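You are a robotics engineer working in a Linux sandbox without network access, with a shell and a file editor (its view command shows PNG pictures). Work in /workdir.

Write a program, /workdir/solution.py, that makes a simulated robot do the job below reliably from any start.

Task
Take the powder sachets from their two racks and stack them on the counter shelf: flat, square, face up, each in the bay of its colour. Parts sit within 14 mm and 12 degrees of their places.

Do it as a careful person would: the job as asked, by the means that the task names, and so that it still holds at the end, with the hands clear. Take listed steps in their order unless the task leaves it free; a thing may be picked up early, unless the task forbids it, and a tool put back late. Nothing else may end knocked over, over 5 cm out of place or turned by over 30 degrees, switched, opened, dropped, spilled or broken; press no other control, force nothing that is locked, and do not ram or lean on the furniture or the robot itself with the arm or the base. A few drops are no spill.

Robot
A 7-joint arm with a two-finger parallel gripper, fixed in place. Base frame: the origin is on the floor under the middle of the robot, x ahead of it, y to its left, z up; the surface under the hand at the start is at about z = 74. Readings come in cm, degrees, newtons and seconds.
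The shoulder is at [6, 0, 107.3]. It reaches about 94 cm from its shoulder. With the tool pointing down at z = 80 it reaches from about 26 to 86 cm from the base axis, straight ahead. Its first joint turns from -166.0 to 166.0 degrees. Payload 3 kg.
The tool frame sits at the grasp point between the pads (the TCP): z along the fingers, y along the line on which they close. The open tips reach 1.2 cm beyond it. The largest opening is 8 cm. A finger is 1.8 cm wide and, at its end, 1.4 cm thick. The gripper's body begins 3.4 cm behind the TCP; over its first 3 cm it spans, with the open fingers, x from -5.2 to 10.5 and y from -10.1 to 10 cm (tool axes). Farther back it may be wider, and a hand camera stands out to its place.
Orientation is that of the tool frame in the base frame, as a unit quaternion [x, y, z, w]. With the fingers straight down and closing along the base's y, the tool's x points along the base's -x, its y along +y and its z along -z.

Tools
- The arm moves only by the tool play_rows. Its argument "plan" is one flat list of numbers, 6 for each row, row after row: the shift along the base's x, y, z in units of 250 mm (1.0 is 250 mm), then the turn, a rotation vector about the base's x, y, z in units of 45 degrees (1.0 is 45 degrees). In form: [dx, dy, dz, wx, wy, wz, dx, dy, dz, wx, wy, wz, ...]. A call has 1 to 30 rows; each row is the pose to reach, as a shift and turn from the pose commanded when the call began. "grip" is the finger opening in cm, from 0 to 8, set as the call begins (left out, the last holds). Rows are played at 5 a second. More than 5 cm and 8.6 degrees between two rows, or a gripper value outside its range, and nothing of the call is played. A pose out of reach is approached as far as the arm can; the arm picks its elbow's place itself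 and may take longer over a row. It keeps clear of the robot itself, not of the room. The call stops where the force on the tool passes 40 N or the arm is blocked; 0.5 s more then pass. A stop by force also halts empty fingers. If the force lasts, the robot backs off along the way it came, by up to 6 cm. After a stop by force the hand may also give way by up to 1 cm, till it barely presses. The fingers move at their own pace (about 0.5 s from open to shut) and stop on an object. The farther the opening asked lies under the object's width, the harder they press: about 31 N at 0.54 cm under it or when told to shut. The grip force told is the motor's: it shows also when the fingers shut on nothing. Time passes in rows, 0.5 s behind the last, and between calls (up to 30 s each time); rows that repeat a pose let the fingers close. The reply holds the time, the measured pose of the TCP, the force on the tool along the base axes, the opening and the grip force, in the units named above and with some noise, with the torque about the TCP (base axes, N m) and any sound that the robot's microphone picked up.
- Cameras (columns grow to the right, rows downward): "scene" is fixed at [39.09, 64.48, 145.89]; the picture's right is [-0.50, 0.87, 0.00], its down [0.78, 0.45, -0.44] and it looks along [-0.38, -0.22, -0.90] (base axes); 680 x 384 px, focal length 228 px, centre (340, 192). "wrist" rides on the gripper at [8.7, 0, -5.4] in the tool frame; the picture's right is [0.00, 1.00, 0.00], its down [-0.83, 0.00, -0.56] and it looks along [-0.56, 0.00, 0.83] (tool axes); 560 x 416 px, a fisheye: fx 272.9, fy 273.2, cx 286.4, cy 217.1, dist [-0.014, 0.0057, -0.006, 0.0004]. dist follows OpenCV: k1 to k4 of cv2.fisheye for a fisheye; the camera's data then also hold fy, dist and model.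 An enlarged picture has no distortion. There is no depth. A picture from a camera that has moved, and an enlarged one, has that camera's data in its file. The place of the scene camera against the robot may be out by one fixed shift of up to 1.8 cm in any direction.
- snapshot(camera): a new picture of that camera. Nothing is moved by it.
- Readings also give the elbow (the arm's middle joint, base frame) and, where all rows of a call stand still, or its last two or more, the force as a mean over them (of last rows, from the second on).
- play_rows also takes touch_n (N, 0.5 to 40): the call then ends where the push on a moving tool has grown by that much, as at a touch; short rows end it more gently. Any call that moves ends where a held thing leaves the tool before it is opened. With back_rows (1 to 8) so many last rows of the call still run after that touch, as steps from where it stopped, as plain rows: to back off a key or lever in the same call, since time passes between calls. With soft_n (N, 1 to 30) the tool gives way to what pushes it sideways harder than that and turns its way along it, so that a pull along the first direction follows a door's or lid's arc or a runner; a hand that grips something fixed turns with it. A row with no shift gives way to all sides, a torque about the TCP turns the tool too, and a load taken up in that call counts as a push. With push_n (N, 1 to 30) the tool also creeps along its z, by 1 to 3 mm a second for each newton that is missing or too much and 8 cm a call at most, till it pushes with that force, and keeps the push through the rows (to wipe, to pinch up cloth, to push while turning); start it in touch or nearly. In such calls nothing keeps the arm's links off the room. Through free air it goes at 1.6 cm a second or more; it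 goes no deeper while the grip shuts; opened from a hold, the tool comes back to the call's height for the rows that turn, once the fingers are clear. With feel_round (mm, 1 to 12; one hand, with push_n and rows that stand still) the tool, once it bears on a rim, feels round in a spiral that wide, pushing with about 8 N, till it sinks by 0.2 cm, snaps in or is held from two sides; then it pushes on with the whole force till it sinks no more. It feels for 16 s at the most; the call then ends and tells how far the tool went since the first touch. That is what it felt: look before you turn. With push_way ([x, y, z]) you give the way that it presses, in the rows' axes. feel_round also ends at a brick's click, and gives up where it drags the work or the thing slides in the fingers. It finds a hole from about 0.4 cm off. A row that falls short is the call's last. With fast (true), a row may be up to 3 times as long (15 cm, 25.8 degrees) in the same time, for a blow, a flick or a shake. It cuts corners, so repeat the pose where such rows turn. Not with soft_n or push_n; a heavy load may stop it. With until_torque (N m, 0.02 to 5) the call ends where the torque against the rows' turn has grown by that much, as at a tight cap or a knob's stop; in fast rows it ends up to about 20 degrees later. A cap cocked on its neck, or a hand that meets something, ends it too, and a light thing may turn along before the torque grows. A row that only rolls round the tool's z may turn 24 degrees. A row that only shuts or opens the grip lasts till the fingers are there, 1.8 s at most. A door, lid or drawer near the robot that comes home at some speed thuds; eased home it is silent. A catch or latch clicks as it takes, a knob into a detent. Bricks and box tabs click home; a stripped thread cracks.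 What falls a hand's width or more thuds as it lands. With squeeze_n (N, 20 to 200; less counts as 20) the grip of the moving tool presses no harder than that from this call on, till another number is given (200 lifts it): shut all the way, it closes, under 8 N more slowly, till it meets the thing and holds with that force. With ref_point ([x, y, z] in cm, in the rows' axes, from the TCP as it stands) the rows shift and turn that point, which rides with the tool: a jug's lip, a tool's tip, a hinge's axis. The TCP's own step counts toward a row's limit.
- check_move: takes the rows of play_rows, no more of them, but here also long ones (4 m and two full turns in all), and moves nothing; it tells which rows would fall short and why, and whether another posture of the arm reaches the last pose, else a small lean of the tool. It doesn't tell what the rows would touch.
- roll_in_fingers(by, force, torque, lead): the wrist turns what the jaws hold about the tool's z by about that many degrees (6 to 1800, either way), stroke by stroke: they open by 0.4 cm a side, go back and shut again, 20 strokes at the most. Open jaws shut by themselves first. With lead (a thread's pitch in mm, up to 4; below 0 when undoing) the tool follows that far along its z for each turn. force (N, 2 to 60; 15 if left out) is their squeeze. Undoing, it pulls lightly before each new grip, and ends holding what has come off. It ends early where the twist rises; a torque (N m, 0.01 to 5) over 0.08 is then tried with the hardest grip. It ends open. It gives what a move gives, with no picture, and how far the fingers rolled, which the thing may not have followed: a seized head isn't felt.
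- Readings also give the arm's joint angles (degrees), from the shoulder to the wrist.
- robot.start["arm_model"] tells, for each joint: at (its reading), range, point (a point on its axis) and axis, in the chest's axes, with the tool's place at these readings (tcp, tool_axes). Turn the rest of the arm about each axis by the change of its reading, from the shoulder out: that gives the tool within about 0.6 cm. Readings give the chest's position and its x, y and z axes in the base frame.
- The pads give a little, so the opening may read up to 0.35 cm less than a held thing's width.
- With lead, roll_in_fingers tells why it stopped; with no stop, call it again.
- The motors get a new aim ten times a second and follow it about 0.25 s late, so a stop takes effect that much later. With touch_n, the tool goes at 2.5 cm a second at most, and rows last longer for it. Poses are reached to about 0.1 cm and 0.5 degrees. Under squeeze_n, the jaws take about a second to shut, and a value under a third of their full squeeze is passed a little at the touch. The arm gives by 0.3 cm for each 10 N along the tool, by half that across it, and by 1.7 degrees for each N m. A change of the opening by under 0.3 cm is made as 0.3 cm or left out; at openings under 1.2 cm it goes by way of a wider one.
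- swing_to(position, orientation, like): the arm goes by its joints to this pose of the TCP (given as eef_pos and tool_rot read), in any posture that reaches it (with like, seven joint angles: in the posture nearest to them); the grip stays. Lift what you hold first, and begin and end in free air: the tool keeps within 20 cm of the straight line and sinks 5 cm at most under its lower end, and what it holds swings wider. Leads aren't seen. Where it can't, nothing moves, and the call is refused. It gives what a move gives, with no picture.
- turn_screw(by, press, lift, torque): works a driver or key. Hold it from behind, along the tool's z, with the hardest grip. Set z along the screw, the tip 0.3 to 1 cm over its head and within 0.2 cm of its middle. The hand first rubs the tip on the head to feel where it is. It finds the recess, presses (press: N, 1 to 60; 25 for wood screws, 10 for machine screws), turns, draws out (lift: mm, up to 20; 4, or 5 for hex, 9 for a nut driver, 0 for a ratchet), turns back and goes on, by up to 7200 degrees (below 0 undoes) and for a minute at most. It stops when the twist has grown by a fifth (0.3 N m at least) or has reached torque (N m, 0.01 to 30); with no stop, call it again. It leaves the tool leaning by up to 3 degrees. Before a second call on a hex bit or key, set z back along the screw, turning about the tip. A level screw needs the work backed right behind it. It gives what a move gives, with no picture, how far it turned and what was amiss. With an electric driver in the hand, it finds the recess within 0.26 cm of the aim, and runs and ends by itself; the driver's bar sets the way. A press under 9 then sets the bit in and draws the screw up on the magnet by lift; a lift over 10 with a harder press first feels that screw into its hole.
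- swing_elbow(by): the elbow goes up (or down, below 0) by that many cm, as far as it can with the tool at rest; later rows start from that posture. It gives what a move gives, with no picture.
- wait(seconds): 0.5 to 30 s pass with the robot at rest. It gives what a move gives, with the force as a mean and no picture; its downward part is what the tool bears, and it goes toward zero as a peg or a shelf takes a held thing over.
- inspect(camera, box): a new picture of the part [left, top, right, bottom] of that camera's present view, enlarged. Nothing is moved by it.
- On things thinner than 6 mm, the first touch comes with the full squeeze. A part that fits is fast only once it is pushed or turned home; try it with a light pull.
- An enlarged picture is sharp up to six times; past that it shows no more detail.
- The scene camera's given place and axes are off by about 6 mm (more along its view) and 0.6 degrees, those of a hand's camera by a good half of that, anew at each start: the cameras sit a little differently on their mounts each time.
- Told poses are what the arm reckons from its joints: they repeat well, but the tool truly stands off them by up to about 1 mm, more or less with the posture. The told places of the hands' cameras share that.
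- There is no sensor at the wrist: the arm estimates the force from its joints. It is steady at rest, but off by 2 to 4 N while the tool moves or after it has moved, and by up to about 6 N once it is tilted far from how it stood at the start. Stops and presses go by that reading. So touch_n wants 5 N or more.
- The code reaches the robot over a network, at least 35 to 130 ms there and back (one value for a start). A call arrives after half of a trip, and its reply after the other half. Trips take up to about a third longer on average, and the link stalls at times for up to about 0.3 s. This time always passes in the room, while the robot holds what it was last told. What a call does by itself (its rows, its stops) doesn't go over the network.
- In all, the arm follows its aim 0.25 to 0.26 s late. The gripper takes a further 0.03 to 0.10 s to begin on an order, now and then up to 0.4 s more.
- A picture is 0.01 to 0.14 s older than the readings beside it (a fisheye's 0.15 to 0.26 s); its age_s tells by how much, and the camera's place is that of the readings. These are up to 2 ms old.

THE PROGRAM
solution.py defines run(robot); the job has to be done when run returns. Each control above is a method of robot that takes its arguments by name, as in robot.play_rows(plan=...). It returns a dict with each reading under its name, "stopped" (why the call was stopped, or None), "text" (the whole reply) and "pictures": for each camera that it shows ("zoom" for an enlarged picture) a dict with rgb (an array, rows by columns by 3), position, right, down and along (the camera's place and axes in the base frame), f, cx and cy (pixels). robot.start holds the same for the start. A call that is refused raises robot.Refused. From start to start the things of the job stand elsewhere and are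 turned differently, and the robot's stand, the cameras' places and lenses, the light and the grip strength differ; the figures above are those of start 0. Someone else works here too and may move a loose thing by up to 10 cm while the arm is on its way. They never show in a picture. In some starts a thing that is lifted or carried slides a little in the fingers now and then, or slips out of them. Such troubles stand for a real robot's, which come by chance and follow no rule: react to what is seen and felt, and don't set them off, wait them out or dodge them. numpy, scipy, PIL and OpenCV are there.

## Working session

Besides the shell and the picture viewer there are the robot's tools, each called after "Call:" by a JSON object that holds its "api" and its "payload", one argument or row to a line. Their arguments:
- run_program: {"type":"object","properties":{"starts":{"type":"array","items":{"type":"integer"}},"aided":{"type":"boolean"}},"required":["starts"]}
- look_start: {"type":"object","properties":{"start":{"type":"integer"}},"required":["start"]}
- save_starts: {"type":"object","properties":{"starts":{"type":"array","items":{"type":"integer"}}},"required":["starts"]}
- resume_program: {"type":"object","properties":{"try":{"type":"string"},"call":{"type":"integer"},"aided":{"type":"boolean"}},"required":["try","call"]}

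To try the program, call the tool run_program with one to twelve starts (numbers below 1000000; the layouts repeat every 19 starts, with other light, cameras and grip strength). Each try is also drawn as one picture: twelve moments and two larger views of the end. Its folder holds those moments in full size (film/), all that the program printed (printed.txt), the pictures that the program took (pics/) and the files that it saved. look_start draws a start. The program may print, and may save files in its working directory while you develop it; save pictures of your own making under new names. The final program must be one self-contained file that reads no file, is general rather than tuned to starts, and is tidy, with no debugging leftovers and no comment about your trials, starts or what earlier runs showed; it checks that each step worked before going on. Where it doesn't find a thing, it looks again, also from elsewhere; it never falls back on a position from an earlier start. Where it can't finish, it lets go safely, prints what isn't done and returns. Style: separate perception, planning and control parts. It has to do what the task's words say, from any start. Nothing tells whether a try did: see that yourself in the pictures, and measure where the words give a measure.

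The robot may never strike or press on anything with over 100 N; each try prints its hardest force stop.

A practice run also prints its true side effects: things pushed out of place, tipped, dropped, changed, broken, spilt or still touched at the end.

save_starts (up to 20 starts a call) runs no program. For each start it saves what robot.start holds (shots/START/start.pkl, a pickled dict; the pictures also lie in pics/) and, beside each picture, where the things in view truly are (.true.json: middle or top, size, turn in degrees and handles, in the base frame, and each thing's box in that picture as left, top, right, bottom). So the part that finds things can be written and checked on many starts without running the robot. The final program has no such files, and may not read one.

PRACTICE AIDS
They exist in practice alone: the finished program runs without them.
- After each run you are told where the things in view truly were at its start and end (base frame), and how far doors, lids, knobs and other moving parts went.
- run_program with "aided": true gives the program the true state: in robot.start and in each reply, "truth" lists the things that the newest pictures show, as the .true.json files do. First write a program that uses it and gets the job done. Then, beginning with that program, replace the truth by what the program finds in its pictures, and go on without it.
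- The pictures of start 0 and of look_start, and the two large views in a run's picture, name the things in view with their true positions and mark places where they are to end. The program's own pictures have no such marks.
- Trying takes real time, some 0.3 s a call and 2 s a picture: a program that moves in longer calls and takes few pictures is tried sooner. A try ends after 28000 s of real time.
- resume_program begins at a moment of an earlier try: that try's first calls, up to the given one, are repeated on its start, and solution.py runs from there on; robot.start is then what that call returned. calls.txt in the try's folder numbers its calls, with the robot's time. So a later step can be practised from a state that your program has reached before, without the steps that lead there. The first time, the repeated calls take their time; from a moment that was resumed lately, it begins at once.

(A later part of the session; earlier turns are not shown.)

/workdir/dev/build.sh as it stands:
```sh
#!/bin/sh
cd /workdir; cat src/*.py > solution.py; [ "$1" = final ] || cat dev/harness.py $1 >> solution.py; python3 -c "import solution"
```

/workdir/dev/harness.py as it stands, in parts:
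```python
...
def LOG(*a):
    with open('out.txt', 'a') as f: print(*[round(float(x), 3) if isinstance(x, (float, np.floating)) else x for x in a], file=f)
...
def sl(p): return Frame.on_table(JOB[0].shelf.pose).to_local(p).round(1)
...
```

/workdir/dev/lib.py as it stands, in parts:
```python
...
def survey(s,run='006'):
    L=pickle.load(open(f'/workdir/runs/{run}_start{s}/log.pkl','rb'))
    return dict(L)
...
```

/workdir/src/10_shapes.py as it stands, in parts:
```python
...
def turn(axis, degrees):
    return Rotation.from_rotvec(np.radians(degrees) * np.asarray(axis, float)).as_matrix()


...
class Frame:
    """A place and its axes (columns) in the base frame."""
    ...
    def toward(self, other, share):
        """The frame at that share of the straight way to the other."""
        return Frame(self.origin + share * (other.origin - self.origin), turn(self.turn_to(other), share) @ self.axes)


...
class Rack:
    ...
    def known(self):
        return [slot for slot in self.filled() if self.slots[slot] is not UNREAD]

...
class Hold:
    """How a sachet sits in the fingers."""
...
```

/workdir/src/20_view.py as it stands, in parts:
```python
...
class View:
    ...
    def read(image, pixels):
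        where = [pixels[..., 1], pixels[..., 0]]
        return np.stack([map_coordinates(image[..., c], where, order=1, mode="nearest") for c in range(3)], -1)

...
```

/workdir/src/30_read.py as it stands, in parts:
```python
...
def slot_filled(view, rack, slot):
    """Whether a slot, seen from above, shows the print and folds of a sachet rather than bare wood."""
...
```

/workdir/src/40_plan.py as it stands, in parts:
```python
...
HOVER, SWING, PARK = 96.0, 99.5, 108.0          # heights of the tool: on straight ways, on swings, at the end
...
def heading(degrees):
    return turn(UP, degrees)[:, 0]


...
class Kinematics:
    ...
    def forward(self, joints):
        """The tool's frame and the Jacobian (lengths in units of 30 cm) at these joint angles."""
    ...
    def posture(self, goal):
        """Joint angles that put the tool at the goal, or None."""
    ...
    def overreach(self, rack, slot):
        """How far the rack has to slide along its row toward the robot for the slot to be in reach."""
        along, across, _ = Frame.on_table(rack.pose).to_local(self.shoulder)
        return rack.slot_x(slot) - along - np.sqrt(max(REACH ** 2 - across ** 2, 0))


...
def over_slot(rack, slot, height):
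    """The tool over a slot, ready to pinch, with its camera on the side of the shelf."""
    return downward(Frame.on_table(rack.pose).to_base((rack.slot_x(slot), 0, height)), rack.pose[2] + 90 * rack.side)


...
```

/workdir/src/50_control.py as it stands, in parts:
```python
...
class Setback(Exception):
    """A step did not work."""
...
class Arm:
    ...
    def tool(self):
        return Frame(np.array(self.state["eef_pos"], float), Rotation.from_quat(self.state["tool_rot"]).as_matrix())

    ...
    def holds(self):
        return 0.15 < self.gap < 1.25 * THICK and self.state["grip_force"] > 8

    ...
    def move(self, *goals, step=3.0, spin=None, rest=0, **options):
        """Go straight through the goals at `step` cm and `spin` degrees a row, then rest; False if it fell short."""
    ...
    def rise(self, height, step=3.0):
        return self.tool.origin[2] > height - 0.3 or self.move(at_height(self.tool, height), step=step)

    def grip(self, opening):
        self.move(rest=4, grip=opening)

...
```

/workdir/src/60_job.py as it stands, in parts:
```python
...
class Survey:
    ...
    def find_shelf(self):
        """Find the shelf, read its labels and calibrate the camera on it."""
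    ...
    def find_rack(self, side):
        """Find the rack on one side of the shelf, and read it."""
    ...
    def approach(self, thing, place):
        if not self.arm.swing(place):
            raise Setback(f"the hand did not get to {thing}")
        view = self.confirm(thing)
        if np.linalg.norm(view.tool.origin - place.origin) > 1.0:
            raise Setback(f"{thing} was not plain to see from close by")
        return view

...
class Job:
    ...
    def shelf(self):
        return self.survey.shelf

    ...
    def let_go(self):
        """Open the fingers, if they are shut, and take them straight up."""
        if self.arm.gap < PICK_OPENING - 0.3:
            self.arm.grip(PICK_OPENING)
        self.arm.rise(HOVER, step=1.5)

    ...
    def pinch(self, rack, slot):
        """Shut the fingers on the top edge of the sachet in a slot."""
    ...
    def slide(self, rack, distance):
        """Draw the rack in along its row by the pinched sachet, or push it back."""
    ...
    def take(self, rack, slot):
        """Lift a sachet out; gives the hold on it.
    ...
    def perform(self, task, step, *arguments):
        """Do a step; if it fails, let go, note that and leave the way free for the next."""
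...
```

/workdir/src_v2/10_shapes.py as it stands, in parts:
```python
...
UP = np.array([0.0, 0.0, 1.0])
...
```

```bash
cd /workdir; cat src/60_job.py
```

```text
# =============================================================================
# The job
# =============================================================================

ATTEMPTS = 6        # at each step
ROUNDS = 2          # through all the sachets


class Survey:
    """Takes the camera round, and keeps the poses and contents of the shelf and the racks."""

    def __init__(self, arm):
        self.arm, self.shelf, self.racks = arm, None, []

    def others(self, thing):
        return [other for other in (self.shelf, *self.racks) if other is not thing]

    def find_shelf(self):
        """Find the shelf, read its labels and calibrate the camera on it."""
        shoulder = self.arm.kinematics.shoulder
        for height in (108, 115):
            for bearing in (25, 0, 50, -25, -50):
                for view in self.arm.views_from([downward(shoulder + 38 * heading(bearing) + height * UP, bearing)]):
                    ahead = Shelf(np.append((shoulder + 55 * heading(bearing))[:2], bearing))
                    support, pose = search(view, ahead, (), 35.0, 60.0)
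                    if support > 0.25 and self.examine(Shelf(pose)):
                        return
        raise Setback("the shelf was not found")

    def examine(self, shelf):
        views = list(self.arm.views_from(shelf_views(shelf)))
        if len(views) < 3:
            return False
        shelf.pose = search(views[0], shelf, (), 12.0, 20.0)[1]
        mount, support = calibrate(views, shelf)
        shelf.colours = read_bays(views[0], shelf)
        if support < SURE or not shelf.colours:
            return False
        self.shelf, self.arm.mount = shelf, mount
        return True

    def find_rack(self, side):
        """Find the rack on one side of the shelf, and read it."""
        beside = np.append(Frame.on_table(self.shelf.pose).to_base((2, side * 33, 0))[:2], self.shelf.pose[2])
        rack = Rack(beside, side)
        for radius in (14.0, 24.0):
            for view in self.arm.views_from(rack_views(self.shelf, side)):
                support, pose = search(view, rack, self.others(rack), radius, 35.0)
                if support > SURE:
                    rack.pose = pose
                    self.racks.append(rack)
                    return self.read_rack(rack, [read_slots(view, rack)])
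        raise Setback(f"{rack} was not found")

    def row_views(self, rack, slots):
        """Views of the rack from over these slots, or from over the last place of its row that is in reach."""
        for slot in slots:
            slot -= max(self.arm.kinematics.overreach(rack, slot), 0) / PITCH
            for view in self.arm.views_from([over_slot(rack, slot, HOVER)]):
                if self.update(view, rack):
                    yield view

    def read_rack(self, rack, readings):
        """Add readings from along the rack's row until each unread slot's colour and facing are plain."""
        for view in self.row_views(rack, (0.5, 5.5, 2.5, 7, 4, 1.5)):
            readings.append(read_slots(view, rack))
            if len(readings) > 2:
                rack.slots = [new if old is UNREAD else old for old, new in zip(rack.slots, judge_slots(readings))]
            if UNREAD not in rack.slots:
                return

    def recount(self, rack):
        """Look into the slots again, for sachets that are gone from theirs or have dropped into another."""
        for view in self.row_views(rack, (7, 4, 1)):
            under = Frame.on_table(rack.pose).to_local(view.tool.origin)[0]
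            for slot, sachet in enumerate(rack.slots):
                if abs(rack.slot_x(slot) - under) < 1.15 * PITCH:
                    rack.slots[slot] = (sachet or UNREAD) if slot_filled(view, rack, slot) else None
        if UNREAD in rack.slots:
            self.read_rack(rack, [])

    def update(self, view, thing):
        pose = track(view, thing, self.others(thing))
        if pose is not None:
            thing.pose = pose
        return pose is not None

    def confirm(self, thing):
        """A view that shows the thing still standing where it stood: from here, or else from elsewhere."""
        before = thing.pose
        lookouts = shelf_views(thing)[:3] if thing is self.shelf else rack_views(self.shelf, thing.side)
        view = next((view for view in chain([self.arm.look()], self.arm.views_from(lookouts)) if self.update(view, thing)), None)
        if view is None or apart(before, thing.pose):
            raise Setback(f"{thing} was not {'where expected' if view else 'to be seen'}")
        return view

    def approach(self, thing, place):
        if not self.arm.swing(place):
            raise Setback(f"the hand did not get to {thing}")
        view = self.confirm(thing)
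        if np.linalg.norm(view.tool.origin - place.origin) > 1.0:
            raise Setback(f"{thing} was not plain to see from close by")
        return view

    def things(self):
        return [self.shelf, *self.racks, *Beyond.all_round(self.shelf, self.racks)]

    def find_stray(self, colour, spot):
        """The frame of a sachet of that colour that lies about near the spot, or None."""
        for _ in range(2):
            views = list(self.arm.views_from(views_round(self.shelf, spot)))
            if len(views) < 2:
                return None
            any(self.update(view, self.shelf) for view in views)
            maps = [HueMap(view, self.things(), colour) for view in views]
            score, stray = fit_stray(maps, Relief.from_above(spot, self.things()))
            if score < 0.035:
                return None
            if np.hypot(*(stray.origin - spot)[:2]) < 12:
                break
            spot = stray.origin
        return stray

    def stack_grown(self, bay):
        places = [over_bay(self.shelf, bay, SWING + 2, yaw) for yaw in (0, 180)]
        views = [view for view in self.arm.views_from(places) if self.update(view, self.shelf)]
        return len(views) == 2 and stack_grown(views, self.shelf, bay)


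class Job:
    """Moves the sachets one by one, colour by colour, and notes what it could not do."""

    def __init__(self, robot):
        self.arm = Arm(robot)
        self.survey = Survey(self.arm)
        self.setbacks = {}      # the last one of each task that is still open
        self.closed = set()     # bays on which nothing more may be laid

    @property
    def shelf(self):
        return self.survey.shelf

    def attempt(self, step, recover, *arguments):
        """Repeat a step until it works, recovering after each setback."""
        for left in reversed(range(ATTEMPTS)):
            try:
                return step(*arguments)
            except Setback:
                recover()
                if not left:
                    raise

    def let_go(self):
        """Open the fingers, if they are shut, and take them straight up."""
        if self.arm.gap < PICK_OPENING - 0.3:
            self.arm.grip(PICK_OPENING)
        self.arm.rise(HOVER, step=1.5)

    def lift_clear(self):
        """Take the held sachet back up to where it can be carried."""
        self.arm.rise(HOVER, step=1.5)

    # ---- at the racks

    def pinch(self, rack, slot):
        """Shut the fingers on the top edge of the sachet in a slot."""
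        arm = self.arm
        view = self.survey.approach(rack, over_slot(rack, slot, HOVER))
        if not slot_filled(view, rack, slot):
            raise Setback("its slot is empty")
        arm.move(over_slot(rack, slot, SACHET_TOP + 6), grip=PICK_OPENING)
        if not arm.move(over_slot(rack, slot, SACHET_TOP - 0.8), step=0.5, touch_n=8):
            raise Setback("the fingers met something on their way down")
        # Their thick roots pass between the neighbours only once the fingers are nearly shut.
        arm.move(arm.tool, arm.tool, over_slot(rack, slot, SACHET_TOP - PINCH), step=0.25, touch_n=8, grip=SNUG_OPENING)
        arm.grip(0)
        if not arm.holds() or not pinched_right(arm.look(), rack.slots[slot].colour):
            raise Setback("the fingers missed it")

    def slide(self, rack, distance):
        """Draw the rack in along its row by the pinched sachet, or push it back."""
        before, row = self.arm.tool, heading(rack.pose[2])
        slid = self.arm.move(before.shifted(-distance * row), step=0.5, touch_n=15)
        drawn = (before.origin - self.arm.tool.origin) @ row
        rack.pose, rack.drawn = rack.pose - drawn * row, rack.drawn + drawn
        if not slid:
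            raise Setback(f"{rack} did not slide")

    def take(self, rack, slot):
        """Lift a sachet out; gives the hold on it.

        A rack is drawn in while some of its sachets are out of reach, and pushed back once none are.
        """
        arm, filled = self.arm, rack.known()
        if arm.kinematics.overreach(rack, slot) > 0.5:
            self.pinch(rack, filled[0])
            self.slide(rack, arm.kinematics.overreach(rack, filled[-1]))
            self.let_go()
        self.pinch(rack, slot)
        room = -arm.kinematics.overreach(rack, filled[-1])
        if rack.drawn > 0.5 and (room > rack.drawn or len(filled) == 1):
            self.slide(rack, -min(rack.drawn, room))
        if not arm.rise(HOVER, step=1.5) or not arm.holds():
            raise Setback("it slipped out of the fingers")
        return Hold(np.sign(rack.slots[slot].facing * heading(rack.pose[2]) @ arm.tool.axes[:, 1]))

    def return_rack(self, rack):
        """Push back a rack that is still drawn in."""
        known = rack.known()
        if not known:
            raise Setback("it holds no sachet to push it by")
        self.pinch(rack, known[0])
        self.slide(rack, -min(rack.drawn, -self.arm.kinematics.overreach(rack, known[0])))
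        self.let_go()

    def put_back(self, rack, slot):
        """Lower the held sachet into its slot."""
        self.survey.approach(rack, over_slot(rack, slot, SWING))
        self.arm.move(over_slot(rack, slot, SACHET_TOP + WIDTH), over_slot(rack, slot, SACHET_TOP - PINCH),
                      step=0.5, touch_n=8)
        if self.arm.tool.origin[2] > SACHET_TOP + 1.5:
            raise Setback("it did not go back into its slot")

    # ---- at the shelf

    def stand(self, bay, hold):
        """Set the held sachet on its lower edge on the stack; gives the plan to go on with, or None if it fell."""
        arm, shelf = self.arm, self.shelf
        entry = Laying(shelf, bay, hold).entry()
        if arm.carry(entry):
            self.survey.confirm(shelf)
        if not arm.holds():
            return None
        laying = Laying(shelf, bay, hold)
        if np.linalg.norm(arm.tool.origin - entry.origin) > 1.0 and not arm.carry(laying.entry()) and arm.holds():
            raise Setback("the hand did not get to the shelf")
        if arm.move(laying.standing(3.5), step=2.0):
            arm.move(laying.standing(0.5), step=0.25, touch_n=6)
        elif arm.holds():
            raise Setback("it met something on its way down")
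        return laying if arm.holds() else None

    def tip_over(self, laying):
        """Let the standing sachet sink over, with a finger under it as far as the hand can follow."""
        arm = self.arm
        arm.grip(PICK_OPENING)
        arm.move(laying.propping(57, PICK_OPENING), step=0.6)
        arm.move(*(laying.propping(slope, LAY_OPENING) for slope in (48, 40, 30)), laying.released(),
                 step=0.5, grip=LAY_OPENING)

    def see_top(self, bay):
        """The pose in its bay of the top sachet; looks from here first, then from elsewhere."""
        places = [over_bay(self.shelf, bay, SWING + 2, yaw) for yaw in (0, 180)] + shelf_views(self.shelf)[1:3]
        for view in chain([self.arm.look()], self.arm.views_from(places)):
            pose = read_top(view, self.shelf, bay) if self.survey.update(view, self.shelf) else None
            if pose is not None:
                return pose
        return None

    def square_up(self, bay):
        """See that the top sachet lies in its place, and push it home from the front while it doesn't."""
        arm = self.arm
        for left in reversed(range(3)):
            arm.rise(SWING)
            pose = self.see_top(bay)
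            if pose is None:
                self.closed.add(bay)
                raise Setback("the top sachet does not lie flat and face up")
            if not needs_nudge(pose):
                return
            before, home = plan_nudge(self.shelf, bay, pose)
            if left and arm.swing(at_height(before, HOVER)) and arm.move(before, step=0.5, touch_n=8):
                arm.move(home, step=0.3, touch_n=10)
                arm.move(before, step=1.0)
        raise Setback("the top sachet lies askew or too far forward")

    def in_order(self, bay):
        if not self.arm.swing(over_bay(self.shelf, bay, SWING + 2)):
            return False
        return self.see_top(bay) is not None if self.shelf.counts[bay] else floor_bare(self.arm.look(), self.shelf, bay)

    # ---- after a fall

    def reach_down(self, place, opening, back=6.0):
        """Bring the fingers to a place among the things: from above, and the last part along themselves."""
        before = place.shifted(-back * place.axes[:, 2])
        if not self.arm.swing(at_height(before, SWING)) or not self.arm.move(before, step=0.5, touch_n=10, grip=opening):
            raise Setback("the hand did not get to it")
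        return self.arm.move(place, step=0.3, touch_n=6)

    def pick_up(self, pinch):
        """Take up a stray and turn the hand upright over the things."""
        arm, (_, first, *raising) = self.arm, pinch.path
        if not self.reach_down(first, pinch.opening) or not arm.move(*raising, step=0.5, touch_n=12):
            arm.move(arm.tool.shifted(-4 * arm.tool.axes[:, 2]), step=1.0)
            raise Setback("the fingers met something on their way to it")
        arm.grip(0)
        high = CARRY + pinch.hold.span + abs(pinch.hold.offset) / 2
        if not arm.holds() or not arm.move(at_height(arm.tool, high), step=0.5, touch_n=12):
            raise Setback("it did not come up")
        arm.move(upright(arm.tool), spin=6.0)
        return pinch.hold

    def stand_up(self, stray):
        """Raise a sachet that lies flat, so that the fingers get at its edge."""
        arm, shelf = self.arm, self.shelf
        (x, y, z), _, slope = in_shelf(shelf, stray)
        if slope > 20 or abs(y) > 1.5 * BAY_PITCH or z > BACK_TOP - 1:
            raise Setback("it lies where the fingers can't get at it")
        if x < -BAY_DEEP:
            opening, path = plan_from_counter(shelf, stray)
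        else:
            bay = int(round(1 - y / BAY_PITCH))
            opening, path = plan_from_bay(shelf, bay, stray)
            if path[0].origin[2] - TIP < LIP_TOP:
                top, shift = plan_drag(shelf, stray)
                self.reach_down(top.shifted(-0.6 * UP), 0.0)
                arm.move(arm.tool.shifted(shift), step=0.3)
                self.survey.approach(shelf, over_bay(shelf, bay, SWING))
                opening, path = plan_from_bay(shelf, bay, stray)
        if not self.reach_down(path[0], opening):
            raise Setback("the fingers met something on their way to it")
        arm.move(*path[1:], step=0.5, touch_n=25)
        arm.rise(HOVER, step=1.0)

    def retrieve(self, bay, spots):
        """Take up again a fallen sachet, looking round each of the spots; None if it lies on its stack already."""
        colour, survey = self.shelf.colours[bay], self.survey
        stray = next(filter(None, (survey.find_stray(colour, spot) for spot in spots)), None)
        if (stray is None or on_its_stack(self.shelf, bay, stray)) and survey.stack_grown(bay):
            return None
        if stray is None:
            raise Lost("it fell and was not found again")
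        spots[0] = stray.origin
        pinch = plan_pinch(stray, Relief.from_above(stray.origin, survey.things()), self.arm.kinematics)
        if pinch is None:
            self.stand_up(stray)
            raise Setback("it fell and could not be taken up")
        return self.pick_up(pinch)

    # ---- the whole

    def lay(self, bay, hold):
        """Lay the held sachet on its stack; False if it fell."""
        laying = self.attempt(self.stand, self.lift_clear, bay, hold)
        if laying:
            self.tip_over(laying)
        return laying is not None

    def transfer(self, rack, slot, bay):
        hold = self.attempt(self.take, self.let_go, rack, slot)
        rack.slots[slot] = None
        if not self.lay(bay, hold):
            self.make_good(bay)
        self.shelf.counts[bay] += 1
        self.square_up(bay)

    def make_good(self, bay):
        """Bring a fallen sachet onto its stack."""
        frame = Frame.on_table(self.shelf.pose)
        try:
            for _ in range(ATTEMPTS):
                self.let_go()
                spots = [self.arm.tool.origin, *frame.to_base([(-14, 12, 0), (-14, -12, 0)])]
                hold = self.attempt(self.retrieve, self.let_go, bay, spots)
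                if hold is None or self.lay(bay, hold) and self.survey.stack_grown(bay):
                    return
            raise Setback("it fell again and again")
        except (Setback, Lost) as failure:
            self.let_go()
            self.closed.update(other for other in range(BAYS) if not self.in_order(other))
            raise Setback(str(failure)) from None

    def perform(self, task, step, *arguments):
        """Do a step; if it fails, let go, note that and leave the way free for the next."""
        self.setbacks.pop(task, None)
        try:
            step(*arguments)
        except Setback as setback:
            self.setbacks[task] = setback
            self.let_go()

    def fill(self, bay):
        colour = self.shelf.colours[bay]
        for rack in self.survey.racks:
            for slot in reversed(rack.filled()):
                if rack.slots[slot].colour == colour and bay not in self.closed:
                    self.perform(f"the {colour} sachet from slot {slot + 1} of {rack}", self.transfer, rack, slot, bay)

    def work(self):
        survey = self.survey
        survey.find_shelf()
        for side in (1, -1):
            self.perform(f"the sachets on the {SIDES[side]}", survey.find_rack, side)
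        for _ in range(ROUNDS):
            if any(rack.filled() for rack in survey.racks):
                for bay in range(BAYS):
                    self.fill(bay)
                for rack in survey.racks:
                    survey.recount(rack)
        for rack in survey.racks:
            if rack.drawn > 1.5:
                self.perform(f"pushing back {rack}", self.attempt, self.return_rack, self.let_go, rack)
        for bay, colour in enumerate(self.shelf.colours):
            if self.shelf.counts[bay] and self.arm.swing(over_bay(self.shelf, bay, SWING)):
                self.perform(f"the {colour} stack", self.square_up, bay)

    def report(self):
        lines = [f"{task}: {setback}" for task, setback in self.setbacks.items()]
        lines += [f"{len(rack.filled())} sachets are left in {rack}" for rack in self.survey.racks if rack.filled()]
        return "\n".join(f"Not done: {line}" for line in lines) or f"Done: {sum(self.shelf.counts)} sachets are stacked."


def run(robot):
    job = Job(robot)
    job.perform("the job", job.work)
    job.arm.rise(PARK)
    print(job.report())
```

```bash
cd /workdir; cat dev/harness.py dev/x3.py dev/x4.py dev/sum.sh dev/lib.py dev/falls.py
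```

```text
# ---- development harness ----
import pickle, time, traceback
np.set_printoptions(precision=2, suppress=True, linewidth=200)
def LOG(*a):
    with open('out.txt', 'a') as f: print(*[round(float(x), 3) if isinstance(x, (float, np.floating)) else x for x in a], file=f)
class Spy:
    KNOWN = ('time','eef_pos','tool_rot','force','torque','finger_gap','grip_force','joint angles','elbow','chest position','chest axes',"joints allow a turn about the tool's z of", 'mean force')
    def __init__(s, r):
        s.r = r; s.start = r.start; s.Refused = r.Refused; s.n = 0; s.last = r.start; s.pics = []; s.seen = []; s.job = None
        s.truth(r.start)
    def truth(s, o):
        for t in o.get('truth', []):
            c = np.array(t['centre']); key = np.r_[c, t.get('tilt', 0) / 10]
            if s.n and s.last['grip_force'] > 8 and 'sachet' in t['name'] and c[2] > 88:
                LOG('      H', s.job.arm.tool.to_local(c), t.get('tilt'), round(t['foot_top_z'][1] - t['foot_top_z'][0], 1))
            elif all(np.abs(key - k).max() > 0.35 for k in s.seen):
                s.seen.append(key)
                if s.n > 12 and (abs(c[2] - 79.3) > .15 or 'sachet' not in t['name']): LOG('      T', t['name'][-12:], t['centre'], t['yaw'], t.get('tilt'), t.get('foot_top_z'))
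    def __getattr__(s, name):
        def call(**kw):
            try: o = getattr(s.r, name)(**kw)
            except s.r.Refused as e:
                LOG('   !! REFUSED', name, e); raise
            s.n += 1
            if 'eef_pos' in o:
                s.last = o
                ex = [l[:110] for l in o['text'].split('\n') if l.split(':')[0] not in s.KNOWN and l != o['stopped']]
                if len(kw.get('plan', [])) != 6 or ex or o['stopped']:
                    LOG(f'   #{s.n}', name[:5], o['time'], o['eef_pos'], 'F', o['force'], 'g', o['finger_gap'], o['grip_force'], 'q', [round(x) for x in o['joint angles']], (o['stopped'] or '')[:70], *ex)
            else:
                p = {k: dict(v, rgb=cv2.imencode('.png', np.asarray(v['rgb'], np.uint8))[1]) for k, v in o['pictures'].items()}
                j = s.job
                rec = dict(n=s.n, pictures=p, truth=o.get('truth'), state={k: s.last[k] for k in ('eef_pos', 'tool_rot', 'finger_gap', 'time')}, mount=j.arm.mount,
                           shelf=j.shelf and dict(vars(j.shelf)), racks=[dict(pose=r.pose, slots=[x and (x.colour, x.facing) for x in r.slots]) for r in j.survey.racks])
                with open('log.pkl', 'ab') as f: pickle.dump(rec, f)
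                LOG(f'   #{s.n} pic')
                s.truth(o)
            return o
        return call
def spy_on(name, say, owner=None):
    f = getattr(owner, name) if owner else globals()[name]
    def g(*a, **k):
        r = f(*a, **k); w = say(r, *a)
        if w: LOG(name, *w)
        return r
    setattr(owner, name, g) if owner else globals().__setitem__(name, g)
spy_on('best_fit', lambda r, v, t, *a: (t, r[0], r[1], r[1] - t.pose))
spy_on('calibrate', lambda r, v, t: (t.pose, *r, len(v)))
spy_on('match_band', lambda r, v, s, b, l: (b, s.counts[b], l, *r))
spy_on('judge_slots', lambda r, R: (''.join('-' if not x else '?' if x is UNREAD else x.colour[0].upper() if x.facing < 0 else x.colour[0] for x in r), len(R)))
spy_on('posture', lambda r, k, g: ('!! NONE', g.origin) if r is None else (), Kinematics)
def sl(p): return Frame.on_table(JOB[0].shelf.pose).to_local(p).round(1)
JOB = []
spy_on('fit_stray', lambda r, m, _: (len(m), r[0], r[1].origin, *in_shelf(JOB[0].shelf, r[1]), 'up' if r[1].axes[2, 2] > 0 else 'down'))
spy_on('plan_pinch', lambda r, *a: (r.hold, r.opening, r.cost, 'z', r.path[1].axes[:, 2] @ Frame.on_table(JOB[0].shelf.pose).axes, sl(r.path[1].origin), sl(r.path[-1].origin)) if r else ('none',))
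spy_on('stack_grown', lambda r, *a: (r,))
_Setback = Setback
class Setback(_Setback):
    def __init__(s, m):
        super().__init__(m); LOG('!! SETBACK', m)
_Job, _run = Job, run
class Job(_Job):
    def __init__(s, robot):
        super().__init__(robot); robot.job = s; JOB.append(s)
    def transfer(s, rack, slot, bay):
        LOG('== transfer', rack, slot, bay, s.shelf.counts, 'drawn', rack.drawn); return super().transfer(rack, slot, bay)
    def tip_over(s, laying):
        LOG('stood', s.arm.tool.origin[2] - laying.standing().origin[2]); return super().tip_over(laying)
def run(robot):
    t = time.process_time(); spy = Spy(robot)
    _run(spy)
    LOG('cpu', time.process_time() - t)
# drops over the own bay at random heights
import random
class Job(Job):
    def stand(s, bay, face):
        arm = s.arm; rnd = random.Random(arm.state['time'])
        laying = Laying(s.shelf, bay, face)
        L = 40
        entry = Frame(laying.bay.to_base((0, 1.6, 94)), turn(laying.bay.axes[:, 0], -L) @ laying.upright)
        ok = arm.carry(entry); LOG('carry', ok)
        s.survey.confirm(s.shelf)
        z = min(rnd.uniform(89.5, 97), 94)
        arm.move(at_height(entry, z), step=2)
        g = rnd.choice([1.7, 8])
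        arm.grip(g)
        LOG('DROP layer', s.shelf.counts[bay], 'z', z, 'g', g)
        return laying
    def see_top(s, bay):
        view = s.arm.look(); pose = read_top(view, s.shelf, bay) if s.survey.update(view, s.shelf) else None
        LOG('RESULT', pose); return pose
    def work(s):
        s.survey.find_shelf()
        for side in (1, -1): s.survey.find_rack(side)
        for bay in range(BAYS): s.fill(bay)
# drops on the way, then views of the stray
import random
class Job(Job):
    def drop(s, rack, slot, bay, rnd):
        arm = s.arm
        face = s.attempt(s.take, s.let_go, rack, slot); rack.slots[slot] = None
        goal = Laying(s.shelf, bay, face).entry(); a = arm.tool
        half = a.toward(goal, .5)
        if half.axes[:,0] @ arm.kinematics.forward((arm.kinematics.posture(goal) + arm.state["joint angles"]) / 2)[0].axes[:,0] < 0: half = Frame(half.origin, turn(UP, 180) @ half.axes)
        P = lambda f: a.toward(half, 2 * f) if f < .5 else half.toward(goal, min(2 * f - 1, 1))
        f = rnd.uniform(.05, 1.2); g = rnd.choice([1.7, 1.7, 8])
        arm.move(*[P(x) for x in np.linspace(0, f, 4)[1:]], step=5, spin=16, fast=True)
        spot = Frame.on_table(s.shelf.pose).to_local(arm.tool.origin)
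        arm.move(P(f + .15), P(f + .3), step=5, spin=16, fast=True, grip=g); arm.grip(8)
        LOG('DROP', s.shelf.colours[bay], s.shelf.counts, 'f', f, 'g', g, spot[:2])
        centre = Frame.on_table(s.shelf.pose).to_base((np.clip(spot[0] - 3, -8, 0), np.clip(spot[1], -18, 18), 0))
        arm.rise(101); n0 = arm.robot.n
        list(arm.views_from(shelf_views(Shelf(np.append(centre[:2], s.shelf.pose[2])))))
        LOG('RESULT views', s.shelf.colours[bay], n0, arm.robot.n)
    def work(s):
        s.survey.find_shelf()
        for side in (1, -1): s.survey.find_rack(side)
        rnd = random.Random(s.arm.state['time'] + s.arm.state['eef_pos'][0])
        for bay, colour in enumerate(s.shelf.colours):
            todo = [(rack, slot) for rack in s.survey.racks for slot in reversed(rack.filled()) if rack.slots[slot].colour == colour]
            k = rnd.randrange(5)
            for rack, slot in todo[:k]: s.perform('t', s.transfer, rack, slot, bay)
            s.perform('d', s.drop, *todo[k], bay, rnd)
        s.setbacks = {}; s.survey.racks = []
#!/bin/sh
cd /workdir; python3 dev/acc.py $1 $2
for d in runs/$1_start*; do echo "$d: $(grep judge_slots $d/out.txt | awk '{printf "%s(%s) ", $2, $3}') maxdrawn $(grep '== transfer' $d/out.txt | awk '{if($NF>m)m=$NF}END{print m+0}') stood $(grep '^stood' $d/out.txt | awk 'NR==1{a=$2;b=$2}{if($2<a)a=$2;if($2>b)b=$2}END{print a,b}') offs $(grep held_offset $d/out.txt | grep -v ' 0.0$' | tr '\n' ' ') $(tail -1 $d/out.txt)"; grep '!!' $d/out.txt | cut -c1-120 | sort | uniq -c; grep 'left the tool' $d/out.txt | cut -c1-50; done
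import glob,pickle,sys,time,json
exec(''.join(open(f).read() for f in sorted(glob.glob('/workdir/src/*.py'))))
np.set_printoptions(precision=2,suppress=True,linewidth=200)
def survey(s,run='006'):
    L=pickle.load(open(f'/workdir/runs/{run}_start{s}/log.pkl','rb'))
    return dict(L)
def true_racks(s):
    t=json.load(open(f'/workdir/shots/{s%19}/pics/000_scene.true.json'))['things']
    c=np.array([x['centre'] for x in t]); out=[]
    for g in (c[:9],c[9:]):
        k=np.arange(len(g))-4; A=np.polyfit(k,g[:,:2],1)
        out.append(np.array([A[1,0],A[1,1],np.degrees(np.arctan2(A[0,1],A[0,0]))]))
    return out
def draw(view,things,sc=2):
    im=cv2.resize((255*(view.rgb[:,:,::-1]/255)**.75).astype(np.uint8),None,fx=sc,fy=sc,interpolation=cv2.INTER_CUBIC)
    for t in things:
        p=Frame.on_table(t.pose).to_base(t.edges()[0]); p=p[view.sees(p,things)]
        for u in view.project(p): cv2.circle(im,tuple(np.rint((u+.5)*sc-.5).astype(int)),1,(255,255,0),-1)
    return im
def mont(ims,cols,out='/tmp/a.png',sc=1):
    h=max(i.shape[0] for i in ims); w=max(i.shape[1] for i in ims)
    rows=(len(ims)+cols-1)//cols
    M=np.zeros((rows*h,cols*w,3),np.uint8)
    for k,i in enumerate(ims):
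        if i.ndim==2: i=np.dstack([i]*3)
        M[k//cols*h:k//cols*h+i.shape[0],k%cols*w:k%cols*w+i.shape[1]]=i
    cv2.imwrite(out,cv2.resize(M,None,fx=sc,fy=sc,interpolation=cv2.INTER_AREA) if sc!=1 else M)
def mkview(D,n,mount=np.zeros(6),gap=8):
    st=D['start']; f=lambda p:Frame(np.array(p['position'],float),np.array([p['right'],p['down'],p['along']],float).T)
    c0=f(st['pictures']['wrist']); T0=Frame(np.array(st['eef_pos']),Rotation.from_quat(st['tool_rot']).as_matrix())
    c=f(D[n]['pictures']['wrist'])
    tool=Frame(c.to_base(c0.to_local(T0.origin)),c.axes@c0.axes.T@T0.axes)
    return View(D[n]['pictures']['wrist'],tool,hand_solids(gap),mount)

def scatter(x,y,cols,size=400,rad=2):
    im=np.full((size,size,3),255,np.uint8); x=np.asarray(x);y=np.asarray(y)
    x0,x1,y0,y1=x.min(),x.max(),y.min(),y.max()
    f=lambda a,b:(int(35+(a-x0)/(x1-x0)*(size-45)),int(size-20-(b-y0)/(y1-y0)*(size-30)))
    for t in np.linspace(0,1,5):
        a=x0+t*(x1-x0); b=y0+t*(y1-y0)
        cv2.putText(im,f'{a:.2f}',(f(a,y0)[0]-15,size-4),0,.35,(0,0,0),1); cv2.putText(im,f'{b:.2f}',(0,f(x0,b)[1]+4),0,.35,(0,0,0),1)
    for a,b,c,r in zip(x,y,cols,np.broadcast_to(rad,x.shape)): cv2.circle(im,f(a,b),int(r),c,-1)
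    return im
BGR=[(0,140,255),(200,0,160),(0,170,0),(90,90,90)]

def load(run):
    f=open(glob.glob(f'/workdir/runs/{run}*/log.pkl')[0] if '/' not in run else run,'rb'); D={}
    while True:
        try: r=pickle.load(f)
        except EOFError: break
        D[r['n']]=r
    return D
def pic(r,cam=None):
    p=r['pictures'][cam or list(r['pictures'])[0]]; return dict(p,rgb=cv2.imdecode(p['rgb'],1))
def rview(r):
    s=r['state']; v=View(pic(r),Frame(np.array(s['eef_pos']),Rotation.from_quat(s['tool_rot']).as_matrix()),hand_solids(s['finger_gap']),r['mount'])
    sh=r['shelf'] and Shelf(**r['shelf'])
    racks=[Rack(x['pose'],1-2*i,[y and Sachet(*y) for y in x['slots']]) for i,x in enumerate(r['racks'])]
    return v,sh,racks
def bgr(r,g=.75): return (255*(pic(r)['rgb'][:,:,::-1]/255)**g).astype(np.uint8)

def true_rack(r,rack):
    F=Frame.on_table(rack.pose); P=[];K=[]
    for t in r['truth']:
        c=F.to_local(t['centre'])
        if 'rack' in t['name'] and np.hypot(*c[:2])<3: return np.array([*t['centre'][:2],rack.pose[2]+wrap(2*(t['yaw']+90-rack.pose[2]))/2])
        if 'powder' in t['name'] and abs(c[2]-79.3)<.15 and abs(c[1])<3 and abs(c[0])<16 and t['tilt']>80: P.append(t['centre'][:2]);K.append(round(c[0]/3.5))
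    if len(K)<3: return None
    A=np.polyfit(K,np.array(P),1); return np.array([A[1,0],A[1,1],np.degrees(np.arctan2(A[0,1],A[0,0]))])
exec(open('/workdir/dev/lib.py').read())
import re,os
for d in sorted(glob.glob('/workdir/runs/0*_start*')):
    if not os.path.exists(d+'/out.txt') or d.split('/')[-1][:3]<sys.argv[1]: continue
    L=open(d+'/out.txt').read().split('\n'); F=None; cur=''; nt=0; ev=[]
    for i,l in enumerate(L):
        if l.startswith('calibrate'):
            p=[float(x) for x in re.search(r'\[(.*?)\]',l).group(1).split()]; F=Frame.on_table(p)
        if l.startswith('== transfer'): cur=l[16:].split(' drawn')[0]; nt+=1
        m=re.match(r'\s+#(\d+) (\w+) (\S+) \[(.*?)\] F .* g (\S+) (\S+) q',l)
        if m:
            g,f=float(m.group(5)),float(m.group(6)); held=0.5<g<1.6 and f>8
            if i and globals().get('was') and g<0.3:
                c=F.to_local(eval('['+m.group(4)+']'))
                if c[2]>92 or abs(c[1])<19: ev.append(f'#{m.group(1)} {m.group(2)} {cur} at {c.round(0)}')
                else: ev.append('lift')
            was=held
    print(d.split('/')[-1],nt,'; '.join(ev))
```

```bash
cd /workdir; cp -r src src_v3; python3 - <<'E'
import re
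p='src/60_job.py'; s=open(p).read()
a=s.index('    def take(self, rack, slot):'); b=s.index('    def return_rack')
s=s[:a]+'''    def take(self, rack, slot):
        """Lift a sachet out; gives the hold on it, or None if it slipped and did not fall back into its slot.

        A rack is drawn in while some of its sachets are out of reach, and pushed back once none are.
        """
        arm, filled = self.arm, rack.known()
        if arm.kinematics.overreach(rack, slot) > 0.5:
            self.pinch(rack, filled[0])
            self.slide(rack, arm.kinematics.overreach(rack, filled[-1]))
            self.let_go()
        self.pinch(rack, slot)
        room = -arm.kinematics.overreach(rack, filled[-1])
        if rack.drawn > 0.5 and (room > rack.drawn or len(filled) == 1):
            self.slide(rack, -min(rack.drawn, room))
        if arm.rise(HOVER, step=1.5) and arm.holds():
            return Hold(np.sign(rack.slots[slot].facing * heading(rack.pose[2]) @ arm.tool.axes[:, 1]))
        self.let_go()
        if slot_filled(self.survey.approach(rack, over_slot(rack, slot, HOVER)), rack, slot):
            raise Setback("it slipped back into its slot")
        return None

'''+s[b:]
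open(p,'w').write(s)
E
cat > dev/x5.py <<'E'
# drops on the way, then the rescue
import random
class Arm(Arm):
    drop = None
    def carry(arm, goal):
        if not arm.drop: return super().carry(goal)
        (f, g), arm.drop = arm.drop, None; a = arm.tool
        half = a.toward(goal, .5)
        if half.axes[:,0] @ arm.kinematics.forward((arm.kinematics.posture(goal) + arm.state["joint angles"]) / 2)[0].axes[:,0] < 0: half = Frame(half.origin, turn(UP, 180) @ half.axes)
        P = lambda f: a.toward(half, 2 * f) if f < .5 else half.toward(goal, min(2 * f - 1, 1))
        arm.move(*[P(x) for x in np.linspace(0, f, 4)[1:]], step=5, spin=16, fast=True)
        LOG('DROP f', f, 'g', g, sl(arm.tool.origin), 'call', arm.robot.n)
        arm.move(P(f + .15), P(f + .3), step=5, spin=16, fast=True, grip=g); arm.grip(2.3)
        return False
class Job(Job):
    def work(s):
        s.survey.find_shelf()
        for side in (1, -1): s.survey.find_rack(side)
        rnd = random.Random(s.arm.state['time'] + s.arm.state['eef_pos'][0])
        for bay, colour in enumerate(s.shelf.colours):
            todo = [(rack, slot) for rack in s.survey.racks for slot in reversed(rack.filled()) if rack.slots[slot].colour == colour]
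            k = rnd.randrange(5)
            for rack, slot in todo[:k]: s.perform('t', s.transfer, rack, slot, bay)
            s.arm.drop = rnd.uniform(.05, 1.1), 1.7
            s.perform('d', s.transfer, *todo[k], bay)
            LOG('RESULT', colour, k, s.setbacks.get('d', 'ok'))
            if s.setbacks: break
        s.survey.racks = []
E
dev/build.sh dev/x5.py; cat dev/acc.py
```

```text
exec(open('/workdir/dev/lib.py').read())
import os
verbose='-v' in sys.argv
for d in sorted(glob.glob(f'/workdir/runs/{sys.argv[1]}_start*'),key=lambda d:int(d.split('start')[1])):
    D=load(d+'/log.pkl')
    T=[t for r in D.values() for t in (r['truth'] or []) if 'shelf' in t['name']]
    if not T:
        p=np.median([r['shelf']['pose'] for r in D.values() if r['shelf']],0); T=[dict(centre=p[:2],yaw=p[2]-90)]
    F=Frame.on_table([*T[-1]['centre'][:2],T[-1]['yaw']+90]); first={}; last={}; held=None; hd={}
    for r in D.values():
        s=r['state']; tool=Frame(np.array(s['eef_pos']),Rotation.from_quat(s['tool_rot']).as_matrix())
        for t in r['truth'] or []:
            if 'sachet' not in t['name'] or 'rack' in t['name']: continue
            c=F.to_local(t['centre'])
            if c[2]>88: held=tool.to_local(t['centre'])*[tool.axes[:,0]@F.axes[:,0],1,1]
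            elif abs(c[0])<9 and abs(c[1])<18:
                bay=int(round(1-c[1]/12)); k=(bay,int(round((c[2]-75.5)/1.45)))
                v=(c[0],c[1]-Shelf.bay_y(bay),wrap(t['yaw']-T[-1]['yaw']),t.get('tilt'))
                if k not in first: first[k]=v; hd[k]=held
                last[k]=v
    w=max(last,key=lambda k:np.hypot(*last[k][:2]))
    print(os.path.basename(d),'n',len(last),'worst %.2f'%np.hypot(*last[w][:2]),w,'yaw %.0f'%max(abs(v[2]) for v in last.values()),'tilt',max(abs(v[3]) for v in last.values()))
    if verbose:
        for b in range(3): print('   ',' | '.join('%d: %+.1f,%+.1f>%+.1f,%+.1f'%(k[1],*first[k][:2],*last[k][:2]) for k in sorted(last) if k[0]==b))
```

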